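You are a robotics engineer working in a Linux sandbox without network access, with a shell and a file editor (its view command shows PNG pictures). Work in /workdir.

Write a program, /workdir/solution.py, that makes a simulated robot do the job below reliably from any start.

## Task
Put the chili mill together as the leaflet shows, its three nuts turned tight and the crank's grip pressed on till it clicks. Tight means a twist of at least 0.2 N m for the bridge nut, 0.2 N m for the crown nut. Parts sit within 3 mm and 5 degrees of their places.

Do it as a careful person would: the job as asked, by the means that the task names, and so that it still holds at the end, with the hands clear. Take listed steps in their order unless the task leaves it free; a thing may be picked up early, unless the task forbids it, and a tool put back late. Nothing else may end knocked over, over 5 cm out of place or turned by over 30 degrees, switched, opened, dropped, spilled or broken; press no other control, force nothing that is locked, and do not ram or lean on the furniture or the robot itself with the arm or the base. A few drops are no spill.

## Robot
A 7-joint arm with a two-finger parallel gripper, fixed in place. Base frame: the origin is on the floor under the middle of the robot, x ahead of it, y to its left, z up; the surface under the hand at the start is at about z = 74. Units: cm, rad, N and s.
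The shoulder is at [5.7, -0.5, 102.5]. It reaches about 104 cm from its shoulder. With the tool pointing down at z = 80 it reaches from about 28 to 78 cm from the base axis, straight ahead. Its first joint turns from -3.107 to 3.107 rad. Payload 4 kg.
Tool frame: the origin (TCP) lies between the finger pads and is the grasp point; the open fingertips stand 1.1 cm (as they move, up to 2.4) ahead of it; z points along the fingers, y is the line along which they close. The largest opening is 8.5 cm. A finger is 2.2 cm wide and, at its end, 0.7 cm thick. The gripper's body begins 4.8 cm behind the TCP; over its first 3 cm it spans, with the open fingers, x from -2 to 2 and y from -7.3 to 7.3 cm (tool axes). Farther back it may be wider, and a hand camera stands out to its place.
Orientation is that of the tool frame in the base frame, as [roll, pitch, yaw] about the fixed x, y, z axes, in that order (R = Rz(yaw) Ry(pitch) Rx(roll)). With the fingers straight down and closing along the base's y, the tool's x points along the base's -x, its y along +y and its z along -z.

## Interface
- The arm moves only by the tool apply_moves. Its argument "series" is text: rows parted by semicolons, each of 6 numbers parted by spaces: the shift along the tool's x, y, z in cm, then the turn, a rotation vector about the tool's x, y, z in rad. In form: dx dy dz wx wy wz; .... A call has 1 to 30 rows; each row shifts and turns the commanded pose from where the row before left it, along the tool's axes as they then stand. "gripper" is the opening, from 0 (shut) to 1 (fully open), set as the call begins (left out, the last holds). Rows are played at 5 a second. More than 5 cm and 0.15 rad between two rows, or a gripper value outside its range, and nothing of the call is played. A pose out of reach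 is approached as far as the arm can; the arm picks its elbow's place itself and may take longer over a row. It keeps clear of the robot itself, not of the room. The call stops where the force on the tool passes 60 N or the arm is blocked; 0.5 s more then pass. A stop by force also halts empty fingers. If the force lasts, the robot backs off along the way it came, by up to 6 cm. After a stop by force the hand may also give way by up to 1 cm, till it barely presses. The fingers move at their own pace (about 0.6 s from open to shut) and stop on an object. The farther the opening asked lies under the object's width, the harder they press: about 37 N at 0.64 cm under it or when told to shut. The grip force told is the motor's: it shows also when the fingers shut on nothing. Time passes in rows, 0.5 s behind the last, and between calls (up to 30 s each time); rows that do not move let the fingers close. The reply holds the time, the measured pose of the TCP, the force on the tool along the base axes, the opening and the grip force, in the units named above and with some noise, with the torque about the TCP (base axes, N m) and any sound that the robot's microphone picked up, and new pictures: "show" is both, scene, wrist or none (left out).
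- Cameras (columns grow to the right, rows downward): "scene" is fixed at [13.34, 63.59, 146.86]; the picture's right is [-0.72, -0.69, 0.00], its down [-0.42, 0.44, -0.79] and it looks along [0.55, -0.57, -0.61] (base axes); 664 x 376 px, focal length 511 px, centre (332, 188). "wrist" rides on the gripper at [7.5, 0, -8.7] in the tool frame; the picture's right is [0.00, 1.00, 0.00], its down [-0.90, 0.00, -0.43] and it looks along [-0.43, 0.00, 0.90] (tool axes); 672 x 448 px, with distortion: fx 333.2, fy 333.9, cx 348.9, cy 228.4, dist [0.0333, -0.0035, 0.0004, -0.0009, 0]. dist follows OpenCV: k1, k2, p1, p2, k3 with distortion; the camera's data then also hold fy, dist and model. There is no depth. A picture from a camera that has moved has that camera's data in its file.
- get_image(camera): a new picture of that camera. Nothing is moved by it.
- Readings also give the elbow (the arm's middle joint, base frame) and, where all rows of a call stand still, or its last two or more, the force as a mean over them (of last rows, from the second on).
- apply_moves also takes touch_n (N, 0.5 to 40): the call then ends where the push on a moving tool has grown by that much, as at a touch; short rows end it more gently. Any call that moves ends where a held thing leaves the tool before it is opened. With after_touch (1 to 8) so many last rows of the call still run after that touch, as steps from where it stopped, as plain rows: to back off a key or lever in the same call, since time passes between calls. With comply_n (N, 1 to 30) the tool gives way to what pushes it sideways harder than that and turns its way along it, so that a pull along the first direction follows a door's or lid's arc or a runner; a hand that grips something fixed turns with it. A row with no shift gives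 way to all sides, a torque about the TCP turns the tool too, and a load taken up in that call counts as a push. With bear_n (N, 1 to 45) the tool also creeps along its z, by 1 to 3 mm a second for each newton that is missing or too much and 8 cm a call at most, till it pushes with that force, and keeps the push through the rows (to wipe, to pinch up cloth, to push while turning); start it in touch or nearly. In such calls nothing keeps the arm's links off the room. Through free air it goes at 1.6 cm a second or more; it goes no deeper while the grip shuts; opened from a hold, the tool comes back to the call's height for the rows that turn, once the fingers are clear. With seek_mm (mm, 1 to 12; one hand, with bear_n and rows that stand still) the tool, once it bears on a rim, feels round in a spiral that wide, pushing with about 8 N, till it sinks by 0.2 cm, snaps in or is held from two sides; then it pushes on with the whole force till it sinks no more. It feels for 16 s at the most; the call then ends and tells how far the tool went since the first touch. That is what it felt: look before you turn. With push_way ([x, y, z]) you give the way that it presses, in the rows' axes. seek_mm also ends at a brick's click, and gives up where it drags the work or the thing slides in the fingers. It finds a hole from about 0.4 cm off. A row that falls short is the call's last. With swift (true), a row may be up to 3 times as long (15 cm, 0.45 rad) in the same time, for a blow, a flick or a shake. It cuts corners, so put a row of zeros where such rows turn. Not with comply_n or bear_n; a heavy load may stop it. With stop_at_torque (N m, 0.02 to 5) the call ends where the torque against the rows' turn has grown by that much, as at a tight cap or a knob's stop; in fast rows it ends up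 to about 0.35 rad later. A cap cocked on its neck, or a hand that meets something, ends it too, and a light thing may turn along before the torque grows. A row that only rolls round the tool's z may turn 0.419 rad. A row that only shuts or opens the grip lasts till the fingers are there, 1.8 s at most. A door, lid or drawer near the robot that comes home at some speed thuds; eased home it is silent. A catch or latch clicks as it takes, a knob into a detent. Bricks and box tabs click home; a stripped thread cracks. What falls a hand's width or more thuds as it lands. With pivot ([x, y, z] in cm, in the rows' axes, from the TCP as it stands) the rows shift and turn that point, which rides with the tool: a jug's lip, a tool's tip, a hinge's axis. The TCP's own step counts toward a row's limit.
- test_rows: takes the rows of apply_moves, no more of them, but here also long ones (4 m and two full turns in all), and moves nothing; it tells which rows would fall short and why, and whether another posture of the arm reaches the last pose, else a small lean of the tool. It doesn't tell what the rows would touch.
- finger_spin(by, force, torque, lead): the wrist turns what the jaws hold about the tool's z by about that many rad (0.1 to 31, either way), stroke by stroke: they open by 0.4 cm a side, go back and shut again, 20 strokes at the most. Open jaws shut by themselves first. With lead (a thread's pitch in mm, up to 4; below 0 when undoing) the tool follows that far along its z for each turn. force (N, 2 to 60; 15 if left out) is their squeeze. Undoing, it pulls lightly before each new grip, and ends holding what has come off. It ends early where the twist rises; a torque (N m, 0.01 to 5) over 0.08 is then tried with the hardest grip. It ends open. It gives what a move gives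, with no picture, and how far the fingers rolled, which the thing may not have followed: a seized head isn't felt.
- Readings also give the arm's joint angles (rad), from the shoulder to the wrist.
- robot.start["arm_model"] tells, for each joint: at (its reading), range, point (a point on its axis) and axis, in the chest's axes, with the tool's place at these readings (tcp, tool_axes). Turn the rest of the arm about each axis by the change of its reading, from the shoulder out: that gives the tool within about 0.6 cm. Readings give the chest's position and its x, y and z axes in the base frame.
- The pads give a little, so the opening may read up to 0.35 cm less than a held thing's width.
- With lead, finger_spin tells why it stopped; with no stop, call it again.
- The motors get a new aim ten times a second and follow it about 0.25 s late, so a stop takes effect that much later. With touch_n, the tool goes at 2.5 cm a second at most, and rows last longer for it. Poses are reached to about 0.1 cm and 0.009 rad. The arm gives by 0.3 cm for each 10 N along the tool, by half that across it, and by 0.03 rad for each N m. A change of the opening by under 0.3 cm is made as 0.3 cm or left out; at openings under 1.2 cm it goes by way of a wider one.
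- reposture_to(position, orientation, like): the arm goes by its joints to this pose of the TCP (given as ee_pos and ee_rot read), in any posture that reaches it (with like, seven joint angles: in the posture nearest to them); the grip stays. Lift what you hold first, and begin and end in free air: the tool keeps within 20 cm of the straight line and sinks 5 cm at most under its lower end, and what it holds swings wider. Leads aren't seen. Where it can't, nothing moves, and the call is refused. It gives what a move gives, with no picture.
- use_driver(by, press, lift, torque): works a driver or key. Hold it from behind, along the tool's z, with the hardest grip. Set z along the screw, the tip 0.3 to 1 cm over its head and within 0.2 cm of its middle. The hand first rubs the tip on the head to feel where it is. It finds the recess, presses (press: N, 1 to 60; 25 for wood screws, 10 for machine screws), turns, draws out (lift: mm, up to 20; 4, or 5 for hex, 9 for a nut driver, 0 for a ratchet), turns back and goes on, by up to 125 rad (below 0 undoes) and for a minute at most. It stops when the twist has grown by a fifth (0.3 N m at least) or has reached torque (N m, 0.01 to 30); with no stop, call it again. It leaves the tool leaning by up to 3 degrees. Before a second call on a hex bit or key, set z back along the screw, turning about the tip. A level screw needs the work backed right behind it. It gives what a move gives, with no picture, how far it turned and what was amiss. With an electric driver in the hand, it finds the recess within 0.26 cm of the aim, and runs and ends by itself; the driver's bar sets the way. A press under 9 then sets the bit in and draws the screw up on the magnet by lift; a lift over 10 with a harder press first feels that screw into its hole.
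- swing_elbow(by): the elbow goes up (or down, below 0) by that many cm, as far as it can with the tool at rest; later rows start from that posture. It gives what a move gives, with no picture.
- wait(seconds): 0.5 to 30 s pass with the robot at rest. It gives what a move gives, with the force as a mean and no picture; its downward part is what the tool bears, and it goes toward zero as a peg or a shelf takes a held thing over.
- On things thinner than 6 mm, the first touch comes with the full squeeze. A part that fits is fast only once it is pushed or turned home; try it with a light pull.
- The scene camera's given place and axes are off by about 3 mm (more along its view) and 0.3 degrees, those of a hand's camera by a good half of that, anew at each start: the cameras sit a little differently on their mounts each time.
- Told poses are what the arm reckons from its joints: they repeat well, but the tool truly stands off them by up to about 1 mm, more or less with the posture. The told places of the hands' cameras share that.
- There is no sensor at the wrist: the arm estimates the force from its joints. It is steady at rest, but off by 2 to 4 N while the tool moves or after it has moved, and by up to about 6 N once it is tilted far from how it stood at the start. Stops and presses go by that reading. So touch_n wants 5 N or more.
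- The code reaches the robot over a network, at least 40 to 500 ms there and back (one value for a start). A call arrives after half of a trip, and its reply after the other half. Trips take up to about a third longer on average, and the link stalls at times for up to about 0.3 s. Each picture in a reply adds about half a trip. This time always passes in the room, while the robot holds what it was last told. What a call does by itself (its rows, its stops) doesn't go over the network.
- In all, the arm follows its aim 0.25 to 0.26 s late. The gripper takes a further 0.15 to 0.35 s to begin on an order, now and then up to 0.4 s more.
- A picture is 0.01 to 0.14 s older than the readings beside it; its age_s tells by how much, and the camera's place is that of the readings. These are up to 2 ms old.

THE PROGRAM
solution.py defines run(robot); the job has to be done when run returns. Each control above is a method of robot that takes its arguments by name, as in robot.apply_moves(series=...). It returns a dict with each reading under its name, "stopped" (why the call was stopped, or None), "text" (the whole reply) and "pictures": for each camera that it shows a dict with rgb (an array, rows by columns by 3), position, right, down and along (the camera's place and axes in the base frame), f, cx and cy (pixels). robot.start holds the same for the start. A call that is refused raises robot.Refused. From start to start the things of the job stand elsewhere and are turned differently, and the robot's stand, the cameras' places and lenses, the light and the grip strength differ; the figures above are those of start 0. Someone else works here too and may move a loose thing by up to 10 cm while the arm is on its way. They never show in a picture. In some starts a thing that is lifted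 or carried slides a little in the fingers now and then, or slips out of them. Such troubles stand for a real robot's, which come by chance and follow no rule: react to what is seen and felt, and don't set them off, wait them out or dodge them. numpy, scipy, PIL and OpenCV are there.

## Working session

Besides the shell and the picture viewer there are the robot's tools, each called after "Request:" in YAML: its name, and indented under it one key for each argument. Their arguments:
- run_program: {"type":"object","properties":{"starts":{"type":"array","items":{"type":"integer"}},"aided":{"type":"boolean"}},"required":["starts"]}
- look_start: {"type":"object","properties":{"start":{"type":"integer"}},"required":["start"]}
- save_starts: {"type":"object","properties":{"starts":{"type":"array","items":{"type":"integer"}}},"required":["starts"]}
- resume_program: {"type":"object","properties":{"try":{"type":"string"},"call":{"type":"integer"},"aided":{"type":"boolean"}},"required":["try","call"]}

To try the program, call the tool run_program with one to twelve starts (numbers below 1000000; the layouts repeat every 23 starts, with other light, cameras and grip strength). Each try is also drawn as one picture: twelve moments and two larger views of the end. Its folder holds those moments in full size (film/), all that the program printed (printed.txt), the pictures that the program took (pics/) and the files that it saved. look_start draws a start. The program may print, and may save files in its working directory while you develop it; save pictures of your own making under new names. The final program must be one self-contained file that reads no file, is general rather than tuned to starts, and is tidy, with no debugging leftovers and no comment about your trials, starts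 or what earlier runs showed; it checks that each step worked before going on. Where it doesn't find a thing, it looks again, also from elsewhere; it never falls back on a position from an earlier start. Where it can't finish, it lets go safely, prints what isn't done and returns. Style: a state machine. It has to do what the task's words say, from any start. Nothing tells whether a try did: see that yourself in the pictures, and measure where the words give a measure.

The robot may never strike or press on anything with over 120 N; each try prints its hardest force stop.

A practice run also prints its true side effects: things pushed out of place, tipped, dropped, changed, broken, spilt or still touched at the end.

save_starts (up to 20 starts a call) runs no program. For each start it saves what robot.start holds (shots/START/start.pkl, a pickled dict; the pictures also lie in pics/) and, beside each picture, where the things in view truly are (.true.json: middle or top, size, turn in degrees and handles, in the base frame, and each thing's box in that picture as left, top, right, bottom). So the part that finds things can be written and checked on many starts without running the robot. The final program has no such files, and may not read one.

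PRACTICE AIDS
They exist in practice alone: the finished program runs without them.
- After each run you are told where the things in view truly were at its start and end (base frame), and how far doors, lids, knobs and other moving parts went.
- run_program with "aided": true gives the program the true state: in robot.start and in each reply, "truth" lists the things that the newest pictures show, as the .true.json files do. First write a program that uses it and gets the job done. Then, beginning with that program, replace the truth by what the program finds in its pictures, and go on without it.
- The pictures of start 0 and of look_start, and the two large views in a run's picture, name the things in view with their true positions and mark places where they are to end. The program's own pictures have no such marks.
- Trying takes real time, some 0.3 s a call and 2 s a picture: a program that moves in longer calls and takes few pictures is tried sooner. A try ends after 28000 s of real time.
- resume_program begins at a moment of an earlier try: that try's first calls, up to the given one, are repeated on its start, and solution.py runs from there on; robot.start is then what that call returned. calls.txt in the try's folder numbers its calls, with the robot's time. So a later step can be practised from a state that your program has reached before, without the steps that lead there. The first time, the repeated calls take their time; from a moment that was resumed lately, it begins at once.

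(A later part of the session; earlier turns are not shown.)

View /workdir/v/a.png

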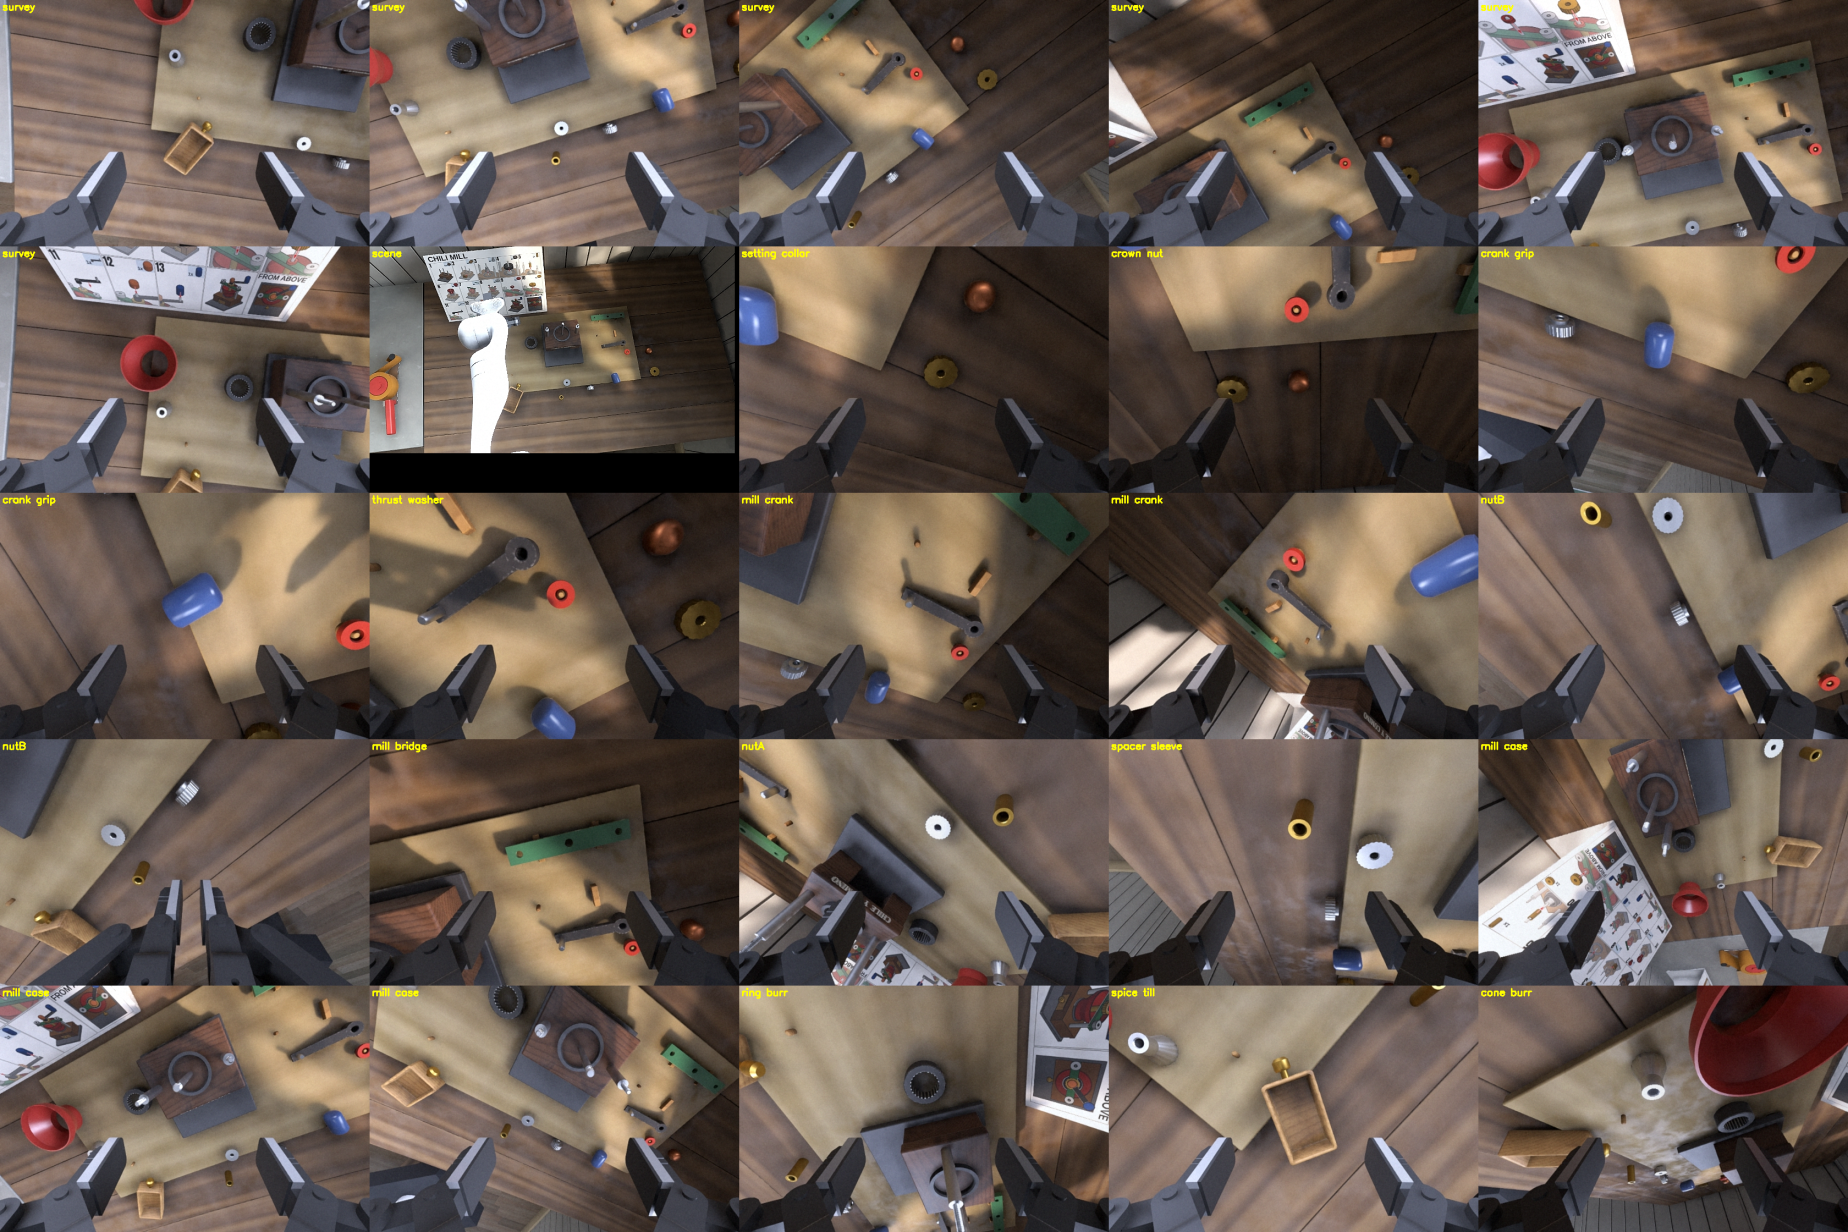

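Request:
run_program:
  starts: [0,2,3,4,5,6,7,9,10,11,12,13]
  aided: true

```text
start 0: the program ran to its end; ended at 100 s after 54 calls; force stops 0; side effects: none; picture: runs/010_start0/film.png
truly, at the start (base frame, cm): mill case middle [67.2, -0.8, 84.3], turned -90.0 degrees; spice till middle [45.6, 4.6, 75.5], turned 1.0 degrees; cone burr middle [68.7, 13.2, 76.8], turned -90.0 degrees; ring burr middle [74.0, 22.3, 76.2], turned 62.0 degrees; spacer sleeve middle [54.1, 30.1, 75.7], turned -58.0 degrees; mill hopper middle [72.9, 33.4, 76.9], turned -98.0 degrees; mill bridge middle [76.7, -21.3, 76.6], turned -90.0 degrees; thrust washer middle [60.7, -26.8, 76.2], turned -90.0 degrees; setting collar middle [46.6, -29.3, 74.5], turned 47.0 degrees; mill crank middle [69.2, -19.7, 77.0], turned -90.0 degrees; bridge nut middle [44.4, -11.3, 74.7], turned 30.0 degrees; bridge nut middle [58.0, -16.3, 75.9], turned 87.0 degrees; crown nut middle [44.3, -16.3, 75.1], turned 166.0 degrees; crank grip middle [54.3, -9.8, 76.6], turned -146.0 degrees
truly, at the end (base frame, cm): mill case middle [67.2, -0.8, 84.3], turned -90.0 degrees; spice till middle [43.4, 13.2, 75.5], turned 2.0 degrees; cone burr middle [68.7, 13.2, 76.8], turned -90.0 degrees; ring burr middle [74.0, 22.3, 76.2], turned 62.0 degrees; spacer sleeve middle [54.1, 30.1, 75.7], turned -58.0 degrees; mill hopper middle [72.9, 33.4, 76.9], turned -98.0 degrees; mill bridge middle [76.7, -21.3, 76.6], turned -90.0 degrees; thrust washer middle [60.7, -26.8, 76.2], turned -90.0 degrees; setting collar middle [46.6, -29.3, 74.5], turned 47.0 degrees; mill crank middle [69.2, -19.7, 77.0], turned -90.0 degrees; bridge nut middle [44.4, -11.3, 74.7], turned 30.0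 degrees; bridge nut middle [58.0, -16.3, 75.9], turned 87.0 degrees; crown nut middle [44.3, -16.3, 75.1], turned 166.0 degrees; crank grip middle [54.3, -9.8, 76.6], turned -146.0 degrees; mill board middle [65.2, -0.8, 75.2], turned -90.0 degrees; leaflet middle [92.3, 30.9, 87.3], turned -90.0 degrees

start 2: the program ran to its end; ended at 104 s after 56 calls; force stops 0; side effects: none; picture: runs/010_start2/film.png
truly, at the start (base frame, cm): mill case middle [67.2, -10.8, 84.3], turned -90.0 degrees; spice till middle [48.2, 5.6, 76.5], turned -13.0 degrees; cone burr middle [61.3, 21.0, 76.1], turned 29.0 degrees; ring burr middle [71.8, 3.9, 76.2], turned 89.0 degrees; spacer sleeve middle [56.5, 17.1, 76.9], turned -173.0 degrees; mill hopper middle [73.7, 22.4, 77.5], turned -173.0 degrees; mill bridge middle [76.7, -31.3, 76.6], turned -90.0 degrees; thrust washer middle [60.7, -36.8, 76.2], turned -90.0 degrees; setting collar middle [51.6, -29.7, 75.7], turned 140.0 degrees; mill crank middle [67.5, -24.9, 76.6], turned 58.0 degrees; bridge nut middle [53.1, -10.4, 75.9], turned 118.0 degrees; bridge nut middle [45.5, -30.8, 74.7], turned -145.0 degrees; crown nut middle [45.7, -11.8, 75.1], turned -65.0 degrees; crank grip middle [51.8, -16.9, 76.6], turned 95.0 degrees
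truly, at the end (base frame, cm): mill case middle [67.2, -10.8, 84.3], turned -90.0 degrees; spice till middle [48.2, 5.6, 76.5], turned -13.0 degrees; cone burr middle [61.3, 21.0, 76.1], turned 29.0 degrees; ring burr middle [71.8, 3.9, 76.2], turned 89.0 degrees; spacer sleeve middle [56.5, 17.1, 76.9], turned -173.0 degrees; mill hopper middle [73.7, 22.4, 77.5], turned -173.0 degrees; mill bridge middle [76.7, -31.3, 76.6], turned -90.0 degrees; thrust washer middle [60.7, -36.8, 76.2], turned -90.0 degrees; setting collar middle [51.6, -29.7, 75.7], turned 140.0 degrees; mill crank middle [67.5, -24.9, 76.6], turned 58.0 degrees; bridge nut middle [53.1, -10.4, 75.9], turned 118.0 degrees; bridge nut middle [45.5, -30.8, 74.7], turned -145.0 degrees; crown nut middle [45.7, -11.8, 75.1], turned -65.0 degrees; crank grip middle [51.8, -16.9, 76.6], turned 95.0 degrees; leaflet middle [92.2, 18.2, 87.3], turned -90.0 degrees; mill board middle [65.2, -10.8, 75.2], turned -90.0 degrees

start 3: the program ran to its end; ended at 114 s after 54 calls; force stops 0; side effects: none; picture: runs/010_start3/film.png
truly, at the start (base frame, cm): mill case middle [62.8, -11.2, 84.3], turned 6.0 degrees; spice till middle [44.6, 8.9, 76.7], turned -40.0 degrees; cone burr middle [63.1, 4.8, 76.8], turned -108.0 degrees; ring burr middle [71.2, 3.7, 76.2], turned -90.0 degrees; spacer sleeve middle [49.8, -6.1, 76.9], turned 122.0 degrees; mill hopper middle [69.0, 22.6, 76.9], turned -150.0 degrees; mill bridge middle [71.7, -31.3, 76.6], turned -90.0 degrees; thrust washer middle [55.7, -36.8, 76.2], turned -90.0 degrees; setting collar middle [53.0, -47.2, 74.5], turned -17.0 degrees; mill crank middle [76.8, -38.3, 75.9], turned -99.0 degrees; bridge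 nut middle [39.2, -30.1, 74.7], turned 36.0 degrees; bridge nut middle [42.8, -23.3, 74.7], turned 102.0 degrees; crown nut middle [48.6, -17.8, 76.3], turned -172.0 degrees; crank grip middle [41.5, -2.8, 75.4], turned -70.0 degrees; mill board middle [60.2, -10.8, 75.2], turned -90.0 degrees
truly, at the end (base frame, cm): mill case middle [62.8, -11.2, 84.3], turned 6.0 degrees; spice till middle [44.6, 8.9, 76.7], turned -40.0 degrees; cone burr middle [63.1, 4.8, 76.8], turned -108.0 degrees; ring burr middle [71.2, 3.7, 76.2], turned -90.0 degrees; spacer sleeve middle [49.8, -6.1, 76.9], turned 122.0 degrees; mill hopper middle [69.0, 22.6, 76.9], turned -150.0 degrees; mill bridge middle [71.7, -31.3, 76.6], turned -90.0 degrees; thrust washer middle [55.7, -36.8, 76.2], turned -90.0 degrees; setting collar middle [53.0, -47.2, 74.5], turned -17.0 degrees; mill crank middle [76.8, -38.3, 75.9], turned -99.0 degrees; bridge nut middle [39.2, -30.1, 74.7], turned 36.0 degrees; bridge nut middle [42.8, -23.3, 74.7], turned 102.0 degrees; crown nut middle [48.6, -17.8, 76.3], turned -172.0 degrees; crank grip middle [41.5, -2.8, 75.4], turned -70.0 degrees; leaflet middle [87.9, 16.0, 87.3], turned -90.0 degrees; mill board middle [60.2, -10.8, 75.2], turned -90.0 degrees

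start 4: the program ran to its end; ended at 107 s after 53 calls; force stops 0; side effects: none; picture: runs/010_start4/film.png
truly, at the start (base frame, cm): mill case middle [60.8, -10.4, 84.3], turned 4.0 degrees; spice till middle [45.8, -3.9, 76.3], turned 29.0 degrees; cone burr middle [62.1, 18.4, 76.8], turned -21.0 degrees; ring burr middle [75.0, -6.6, 76.2], turned 92.0 degrees; spacer sleeve middle [51.9, 15.5, 76.9], turned -95.0 degrees; mill hopper middle [74.9, 7.8, 78.1], turned -171.0 degrees; mill bridge middle [76.7, -31.3, 76.6], turned -90.0 degrees; thrust washer middle [60.7, -36.8, 76.2], turned -90.0 degrees; setting collar middle [45.0, -32.1, 74.5], turned -143.0 degrees; mill crank middle [67.2, -26.6, 76.6], turned -16.0 degrees; bridge nut middle [53.4, -34.9, 75.9], turned -68.0 degrees; bridge nut middle [45.9, -42.9, 74.7], turned -94.0 degrees; crown nut middle [45.5, -22.5, 75.1], turned 24.0 degrees; crank grip middle [57.1, -28.9, 76.6], turned -168.0 degrees
truly, at the end (base frame, cm): mill case middle [60.8, -10.4, 84.3], turned 4.0 degrees; spice till middle [45.8, -3.9, 76.3], turned 29.0 degrees; cone burr middle [62.1, 18.4, 76.8], turned -21.0 degrees; ring burr middle [75.0, -6.6, 76.2], turned 92.0 degrees; spacer sleeve middle [51.9, 15.5, 76.9], turned -95.0 degrees; mill hopper middle [74.9, 7.8, 78.1], turned -171.0 degrees; mill bridge middle [76.7, -31.3, 76.6], turned -90.0 degrees; thrust washer middle [60.7, -36.8, 76.2], turned -90.0 degrees; setting collar middle [45.0, -32.1, 74.5], turned -143.0 degrees; mill crank middle [67.2, -26.6, 76.6], turned -16.0 degrees; bridge nut middle [53.4, -34.9, 75.9], turned -68.0 degrees; bridge nut middle [45.9, -42.9, 74.7], turned -94.0 degrees; crown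 nut middle [45.5, -22.5, 75.1], turned 24.0 degrees; crank grip middle [57.1, -28.9, 76.6], turned -168.0 degrees; mill board middle [65.2, -10.8, 75.2], turned -90.0 degrees; leaflet middle [93.4, 20.5, 87.3], turned -90.0 degrees
no view ring burr

start 5: the program ran to its end; ended at 139 s after 57 calls; force stops 0; side effects: none; picture: runs/010_start5/film.png
truly, at the start (base frame, cm): mill case middle [74.9, 21.5, 84.1], turned 180.0 degrees; spice till middle [40.2, 35.2, 76.2], turned -146.0 degrees; cone burr middle [62.5, 28.5, 76.8], turned 124.0 degrees; ring burr middle [70.9, 35.9, 76.2], turned 98.0 degrees; spacer sleeve middle [46.3, 52.0, 76.9], turned 5.0 degrees; mill hopper middle [59.8, 38.1, 78.1], turned -68.0 degrees; mill bridge middle [71.7, 3.7, 76.6], turned -90.0 degrees; thrust washer middle [55.7, -1.8, 76.2], turned -90.0 degrees; setting collar middle [48.0, 15.8, 75.7], turned -37.0 degrees; mill crank middle [59.3, -9.9, 75.4], turned 166.0 degrees; bridge nut middle [47.1, 24.5, 75.9], turned 166.0 degrees; bridge nut middle [52.9, 23.6, 75.9], turned 18.0 degrees; crown nut middle [50.3, 7.2, 76.3], turned 25.0 degrees; crank grip middle [37.3, -2.8, 75.4], turned -28.0 degrees; mill board middle [60.2, 24.2, 75.2], turned -90.0 degrees
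truly, at the end (base frame, cm): mill case middle [74.9, 21.5, 84.1], turned 180.0 degrees; spice till middle [40.2, 35.2, 76.2], turned -146.0 degrees; cone burr middle [62.5, 28.5, 76.8], turned 124.0 degrees; ring burr middle [70.9, 35.9, 76.2], turned 98.0 degrees; spacer sleeve middle [46.3, 52.0, 76.9], turned 5.0 degrees; mill hopper middle [59.8, 38.1, 78.1], turned -68.0 degrees; mill bridge middle [71.7, 3.7, 76.6], turned -90.0 degrees; thrust washer middle [55.7, -1.8, 76.2], turned -90.0 degrees; setting collar middle [48.0, 15.8, 75.7], turned -37.0 degrees; mill crank middle [59.3, -9.9, 75.4], turned 166.0 degrees; bridge nut middle [47.1, 24.5, 75.9], turned 166.0 degrees; bridge nut middle [52.9, 23.6, 75.9], turned 18.0 degrees; crown nut middle [50.3, 7.2, 76.3], turned 25.0 degrees; crank grip middle [37.3, -2.8, 75.4], turned -28.0 degrees; mill board middle [60.2, 24.2, 75.2], turned -90.0 degrees; leaflet middle [87.1, 53.2, 87.3], turned -90.0 degrees

start 6: the program ran to its end; ended at 101 s after 51 calls; force stops 0; side effects: none; picture: runs/010_start6/film.png
truly, at the start (base frame, cm): mill case middle [62.2, -5.8, 84.3], turned -90.0 degrees; spice till middle [41.7, -10.7, 76.3], turned -64.0 degrees; cone burr middle [74.9, -2.5, 76.8], turned -114.0 degrees; ring burr middle [56.4, 12.5, 76.2], turned 122.0 degrees; spacer sleeve middle [54.4, 18.4, 76.9], turned -179.0 degrees; mill hopper middle [66.2, 24.1, 78.1], turned 170.0 degrees; mill bridge middle [71.7, -26.3, 76.6], turned -90.0 degrees; thrust washer middle [55.7, -31.8, 76.2], turned -90.0 degrees; setting collar middle [54.2, -17.6, 75.7], turned 38.0 degrees; mill crank middle [56.1, -40.1, 75.4], turned 168.0 degrees; bridge nut middle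 [46.9, 8.8, 75.9], turned 177.0 degrees; bridge nut middle [49.1, -3.1, 75.9], turned -86.0 degrees; crown nut middle [48.3, -27.5, 76.3], turned 42.0 degrees; crank grip middle [39.1, -36.1, 75.4], turned 30.0 degrees; mill board middle [60.2, -5.8, 75.2], turned -90.0 degrees
truly, at the end (base frame, cm): mill case middle [62.2, -5.8, 84.3], turned -90.0 degrees; spice till middle [41.7, -10.7, 76.3], turned -64.0 degrees; cone burr middle [74.9, -2.5, 76.8], turned -114.0 degrees; ring burr middle [56.4, 12.5, 76.2], turned 122.0 degrees; spacer sleeve middle [54.4, 18.4, 76.9], turned -179.0 degrees; mill hopper middle [66.2, 24.1, 78.1], turned 170.0 degrees; mill bridge middle [71.7, -26.3, 76.6], turned -90.0 degrees; thrust washer middle [55.7, -31.8, 76.2], turned -90.0 degrees; setting collar middle [54.2, -17.6, 75.7], turned 38.0 degrees; mill crank middle [56.1, -40.1, 75.4], turned 168.0 degrees; bridge nut middle [46.9, 8.8, 75.9], turned 177.0 degrees; bridge nut middle [49.1, -3.1, 75.9], turned -86.0 degrees; crown nut middle [48.3, -27.5, 76.3], turned 42.0 degrees; crank grip middle [39.1, -36.1, 75.4], turned 30.0 degrees; leaflet middle [87.8, 26.2, 87.3], turned -89.0 degrees; mill board middle [60.2, -5.8, 75.2], turned -90.0 degrees
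no view cone burr
no view cone burr

start 7: the program ran to its end; ended at 98 s after 55 calls; force stops 0; side effects: none; picture: runs/010_start7/film.png
truly, at the start (base frame, cm): mill case middle [62.2, -0.8, 84.3], turned -90.0 degrees; spice till middle [49.0, 27.4, 76.7], turned -108.0 degrees; cone burr middle [59.5, 13.4, 76.8], turned 140.0 degrees; ring burr middle [71.2, 13.7, 76.2], turned -90.0 degrees; spacer sleeve middle [41.5, 19.7, 75.7], turned 32.0 degrees; mill hopper middle [66.2, 23.9, 78.1], turned -90.0 degrees; mill bridge middle [71.7, -21.3, 76.6], turned -90.0 degrees; thrust washer middle [55.7, -26.8, 76.2], turned -90.0 degrees; setting collar middle [43.8, -30.6, 75.4], turned -49.0 degrees; mill crank middle [65.3, -15.1, 76.6], turned -54.0 degrees; bridge nut middle [47.6, -7.7, 75.9], turned 102.0 degrees; bridge nut middle [54.6, -35.3, 74.7], turned -54.0 degrees; crown nut middle [45.5, 17.8, 76.3], turned -82.0 degrees; crank grip middle [47.6, -1.4, 76.6], turned -31.0 degrees; mill board middle [60.2, -0.8, 75.2], turned -90.0 degrees
truly, at the end (base frame, cm): mill case middle [62.2, -0.8, 84.3], turned -90.0 degrees; spice till middle [49.0, 27.4, 76.7], turned -108.0 degrees; cone burr middle [59.5, 13.4, 76.8], turned 140.0 degrees; ring burr middle [71.2, 13.7, 76.2], turned -90.0 degrees; spacer sleeve middle [41.5, 19.7, 75.7], turned 32.0 degrees; mill hopper middle [66.2, 23.9, 78.1], turned -90.0 degrees; mill bridge middle [71.7, -21.3, 76.6], turned -90.0 degrees; thrust washer middle [55.7, -26.8, 76.2], turned -90.0 degrees; setting collar middle [43.8, -30.6, 75.4], turned -49.0 degrees; mill crank middle [65.3, -15.1, 76.6], turned -54.0 degrees; bridge nut middle [47.6, -7.7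, 75.9], turned 102.0 degrees; bridge nut middle [54.6, -35.3, 74.7], turned -54.0 degrees; crown nut middle [45.5, 17.8, 76.3], turned -82.0 degrees; crank grip middle [47.6, -1.4, 76.6], turned -31.0 degrees; mill board middle [60.2, -0.8, 75.2], turned -90.0 degrees; leaflet middle [88.2, 24.1, 87.3], turned -90.0 degrees

start 9: the program ran to its end; ended at 122 s after 59 calls; force stops 0; side effects: none; picture: runs/010_start9/film.png
truly, at the start (base frame, cm): mill case middle [62.2, -0.8, 84.3], turned -90.0 degrees; spice till middle [51.6, 29.6, 76.7], turned 156.0 degrees; cone burr middle [60.8, 10.9, 76.8], turned -126.0 degrees; ring burr middle [72.7, 12.8, 76.2], turned 8.0 degrees; spacer sleeve middle [43.2, 6.3, 75.7], turned 119.0 degrees; mill hopper middle [66.5, 27.4, 78.1], turned 71.0 degrees; mill bridge middle [71.7, -21.3, 76.6], turned -90.0 degrees; thrust washer middle [55.7, -26.8, 76.2], turned -90.0 degrees; setting collar middle [54.9, -33.3, 74.5], turned -104.0 degrees; mill crank middle [63.1, -24.6, 76.8], turned -159.0 degrees; bridge nut middle [47.2, 12.0, 75.9], turned 108.0 degrees; bridge nut middle [47.8, -5.7, 75.9], turned 71.0 degrees; crown nut middle [41.1, -5.2, 75.1], turned -121.0 degrees; crank grip middle [43.4, -35.0, 75.4], turned 50.0 degrees
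truly, at the end (base frame, cm): mill case middle [62.2, -0.8, 84.3], turned -90.0 degrees; spice till middle [51.6, 29.6, 76.7], turned 156.0 degrees; cone burr middle [60.8, 10.9, 76.8], turned -126.0 degrees; ring burr middle [72.7, 12.8, 76.2], turned 8.0 degrees; spacer sleeve middle [43.2, 6.3, 75.7], turned 119.0 degrees; mill hopper middle [66.5, 27.4, 78.1], turned 71.0 degrees; mill bridge middle [71.7, -21.3, 76.6], turned -90.0 degrees; thrust washer middle [55.7, -26.8, 76.2], turned -90.0 degrees; setting collar middle [54.9, -33.3, 74.5], turned -104.0 degrees; mill crank middle [63.1, -24.6, 76.8], turned -159.0 degrees; bridge nut middle [47.2, 12.0, 75.9], turned 108.0 degrees; bridge nut middle [47.8, -5.7, 75.9], turned 71.0 degrees; crown nut middle [41.1, -5.2, 75.1], turned -121.0 degrees; crank grip middle [43.4, -35.0, 75.4], turned 50.0 degrees; mill board middle [60.2, -0.8, 75.2], turned -90.0 degrees; leaflet middle [88.6, 29.7, 87.3], turned -89.0 degrees

start 10: the program ran to its end; ended at 103 s after 55 calls; force stops 0; side effects: none; picture: runs/010_start10/film.png
truly, at the start (base frame, cm): mill case middle [62.2, -25.8, 84.3], turned -90.0 degrees; spice till middle [45.5, -18.5, 76.7], turned -90.0 degrees; cone burr middle [61.9, -8.3, 76.8], turned -136.0 degrees; ring burr middle [69.7, -4.7, 76.2], turned 174.0 degrees; spacer sleeve middle [41.3, -4.1, 74.8], turned 93.0 degrees; mill hopper middle [60.8, 6.3, 77.6], turned -17.0 degrees; mill bridge middle [71.7, -46.3, 76.6], turned -90.0 degrees; thrust washer middle [55.7, -51.8, 76.2], turned -90.0 degrees; setting collar middle [44.8, -37.9, 75.7], turned 135.0 degrees; mill crank middle [62.8, -47.0, 77.0], turned -62.0 degrees; bridge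 nut middle [52.2, -43.9, 75.9], turned 121.0 degrees; bridge nut middle [47.2, -27.1, 75.9], turned 36.0 degrees; crown nut middle [42.0, -50.1, 75.1], turned -27.0 degrees; crank grip middle [46.2, -45.1, 76.6], turned 25.0 degrees; mill board middle [60.2, -25.8, 75.2], turned -90.0 degrees
truly, at the end (base frame, cm): mill case middle [62.2, -25.8, 84.3], turned -90.0 degrees; spice till middle [45.5, -18.5, 76.7], turned -90.0 degrees; cone burr middle [61.9, -8.3, 76.8], turned -136.0 degrees; ring burr middle [69.7, -4.7, 76.2], turned 174.0 degrees; spacer sleeve middle [41.3, -4.1, 74.8], turned 93.0 degrees; mill hopper middle [60.8, 6.3, 77.6], turned -17.0 degrees; mill bridge middle [71.7, -46.3, 76.6], turned -90.0 degrees; thrust washer middle [55.7, -51.8, 76.2], turned -90.0 degrees; setting collar middle [44.8, -37.9, 75.7], turned 135.0 degrees; mill crank middle [62.8, -47.0, 77.0], turned -62.0 degrees; bridge nut middle [52.2, -43.9, 75.9], turned 121.0 degrees; bridge nut middle [47.2, -27.1, 75.9], turned 36.0 degrees; crown nut middle [42.0, -50.1, 75.1], turned -27.0 degrees; crank grip middle [46.2, -45.1, 76.6], turned 25.0 degrees; leaflet middle [87.8, 2.5, 87.3], turned -89.0 degrees; mill board middle [60.2, -25.8, 75.2], turned -90.0 degrees

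start 11: the program ran to its end; ended at 112 s after 52 calls; force stops 0; side effects: none; picture: runs/010_start11/film.png
truly, at the start (base frame, cm): mill case middle [66.8, -9.4, 84.3], turned -89.0 degrees; spice till middle [48.9, -21.7, 76.7], turned -89.0 degrees; cone burr middle [65.4, 7.2, 76.8], turned -177.0 degrees; ring burr middle [73.8, 4.0, 76.2], turned 53.0 degrees; spacer sleeve middle [49.0, 18.0, 76.9], turned -37.0 degrees; mill hopper middle [69.5, 20.5, 78.1], turned 62.0 degrees; mill bridge middle [76.6, -29.8, 76.6], turned -89.0 degrees; thrust washer middle [60.6, -35.5, 76.2], turned -89.0 degrees; setting collar middle [51.1, -6.9, 75.7], turned 94.0 degrees; mill crank middle [83.2, -15.4, 76.2], turned -12.0 degrees; bridge nut middle [55.7, -36.6, 75.9], turned 64.0 degrees; bridge nut middle [54.8, -31.0, 75.9], turned 174.0 degrees; crown nut middle [46.0, -43.2, 75.1], turned 110.0 degrees; crank grip middle [44.8, -37.1, 75.4], turned 87.0 degrees; mill board middle [64.8, -9.4, 75.2], turned -89.0 degrees
truly, at the end (base frame, cm): mill case middle [66.8, -9.4, 84.3], turned -89.0 degrees; spice till middle [48.9, -21.7, 76.7], turned -89.0 degrees; cone burr middle [65.4, 7.2, 76.8], turned -177.0 degrees; ring burr middle [73.8, 4.0, 76.2], turned 53.0 degrees; spacer sleeve middle [49.0, 18.0, 76.9], turned -37.0 degrees; mill hopper middle [69.5, 20.5, 78.1], turned 62.0 degrees; mill bridge middle [76.6, -29.8, 76.6], turned -89.0 degrees; thrust washer middle [60.6, -35.5, 76.2], turned -89.0 degrees; setting collar middle [51.1, -6.9, 75.7], turned 94.0 degrees; mill crank middle [83.2, -15.4, 76.2], turned -12.0 degrees; bridge nut middle [55.7, -36.6, 75.9], turned 64.0 degrees; bridge nut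 middle [54.8, -31.0, 75.9], turned 174.0 degrees; crown nut middle [46.0, -43.2, 75.1], turned 110.0 degrees; crank grip middle [44.8, -37.1, 75.4], turned 87.0 degrees; mill board middle [64.8, -9.4, 75.2], turned -89.0 degrees; leaflet middle [93.6, 22.2, 87.3], turned -90.0 degrees
no view mill crank
no view mill crank

start 12: the program ran to its end; ended at 117 s after 57 calls; force stops 0; side effects: none; picture: runs/010_start12/film.png
truly, at the start (base frame, cm): mill case middle [62.2, -15.8, 84.3], turned -90.0 degrees; spice till middle [42.3, 8.7, 76.3], turned -174.0 degrees; cone burr middle [75.4, -11.1, 76.8], turned -6.0 degrees; ring burr middle [71.2, -1.3, 76.2], turned -90.0 degrees; spacer sleeve middle [48.9, -15.1, 76.9], turned 117.0 degrees; mill hopper middle [61.8, 13.5, 78.1], turned -159.0 degrees; mill bridge middle [71.7, -36.3, 76.6], turned -90.0 degrees; thrust washer middle [55.7, -41.8, 76.2], turned -90.0 degrees; setting collar middle [48.0, -33.6, 75.7], turned -124.0 degrees; mill crank middle [62.4, -46.3, 76.2], turned -136.0 degrees; bridge nut middle [52.0, -47.7, 74.7], turned -137.0 degrees; bridge nut middle [49.2, -25.1, 75.9], turned -122.0 degrees; crown nut middle [40.5, -16.7, 75.1], turned -5.0 degrees; crank grip middle [40.1, -33.6, 75.4], turned 2.0 degrees; mill board middle [60.2, -15.8, 75.2], turned -90.0 degrees
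truly, at the end (base frame, cm): mill case middle [62.2, -15.8, 84.3], turned -90.0 degrees; spice till middle [42.3, 8.7, 76.3], turned -174.0 degrees; cone burr middle [75.4, -11.1, 76.8], turned -6.0 degrees; ring burr middle [71.2, -1.3, 76.2], turned -90.0 degrees; spacer sleeve middle [48.9, -15.1, 76.9], turned 117.0 degrees; mill hopper middle [61.8, 13.5, 78.1], turned -159.0 degrees; mill bridge middle [71.7, -36.3, 76.6], turned -90.0 degrees; thrust washer middle [55.7, -41.8, 76.2], turned -90.0 degrees; setting collar middle [48.0, -33.6, 75.7], turned -124.0 degrees; mill crank middle [62.4, -46.3, 76.2], turned -136.0 degrees; bridge nut middle [52.0, -47.7, 74.7], turned -137.0 degrees; bridge nut middle [49.2, -25.1, 75.9], turned -122.0 degrees; crown nut middle [40.5, -16.7, 75.1], turned -5.0 degrees; crank grip middle [40.1, -33.6, 75.4], turned 2.0 degrees; leaflet middle [88.3, 14.3, 87.3], turned -91.0 degrees; mill board middle [60.2, -15.8, 75.2], turned -90.0 degrees
no view cone burr

start 13: the program ran to its end; ended at 113 s after 56 calls; force stops 0; side effects: none; picture: runs/010_start13/film.png
truly, at the start (base frame, cm): mill case middle [62.2, -5.8, 84.3], turned -90.0 degrees; spice till middle [45.4, 8.9, 76.7], turned -88.0 degrees; cone burr middle [63.6, 6.2, 76.8], turned -115.0 degrees; ring burr middle [70.0, 18.6, 76.2], turned 15.0 degrees; spacer sleeve middle [46.8, 1.5, 76.9], turned -33.0 degrees; mill hopper middle [56.3, 23.2, 78.1], turned 176.0 degrees; mill bridge middle [71.7, -26.3, 76.6], turned -90.0 degrees; thrust washer middle [55.7, -31.8, 76.2], turned -90.0 degrees; setting collar middle [55.0, -43.6, 74.5], turned -107.0 degrees; mill crank middle [63.3, -28.8, 77.0], turned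 -47.0 degrees; bridge nut middle [40.7, 1.4, 74.7], turned -74.0 degrees; bridge nut middle [41.1, -31.6, 74.7], turned -128.0 degrees; crown nut middle [49.0, -9.1, 76.3], turned -80.0 degrees; crank grip middle [42.5, -25.4, 75.9], turned 146.0 degrees; mill board middle [60.2, -5.8, 75.2], turned -90.0 degrees
truly, at the end (base frame, cm): mill case middle [62.2, -5.8, 84.3], turned -90.0 degrees; spice till middle [45.4, 8.9, 76.7], turned -88.0 degrees; cone burr middle [63.6, 6.2, 76.8], turned -115.0 degrees; ring burr middle [70.0, 18.6, 76.2], turned 15.0 degrees; spacer sleeve middle [46.8, 1.5, 76.9], turned -33.0 degrees; mill hopper middle [56.3, 23.2, 78.1], turned 176.0 degrees; mill bridge middle [71.7, -26.3, 76.6], turned -90.0 degrees; thrust washer middle [55.7, -31.8, 76.2], turned -90.0 degrees; setting collar middle [55.0, -43.6, 74.5], turned -107.0 degrees; mill crank middle [63.3, -28.8, 77.0], turned -47.0 degrees; bridge nut middle [40.7, 1.4, 74.7], turned -74.0 degrees; bridge nut middle [41.1, -31.6, 74.7], turned -128.0 degrees; crown nut middle [49.0, -9.1, 76.3], turned -80.0 degrees; crank grip middle [42.5, -25.4, 75.9], turned 146.0 degrees; mill board middle [60.2, -5.8, 75.2], turned -90.0 degrees; leaflet middle [87.6, 16.4, 87.3], turned -91.0 degrees
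```

```bash
cd /workdir; ls; wc -l src/*.py
```

```text
collect.py
dev.py
e1.py
handeye.py
he0.npy
lib0.py
m1.py
m2.py
m3.py
measure.py
pics
runs
sheet.py
shots
solution.py
src
start0
truth.py
v
  289 src/a_geom.py
   47 src/b_models.py
   49 src/c_hand.py
   97 src/d_camera.py
  124 src/f_arm.py
   79 src/g_room.py
  685 total
```

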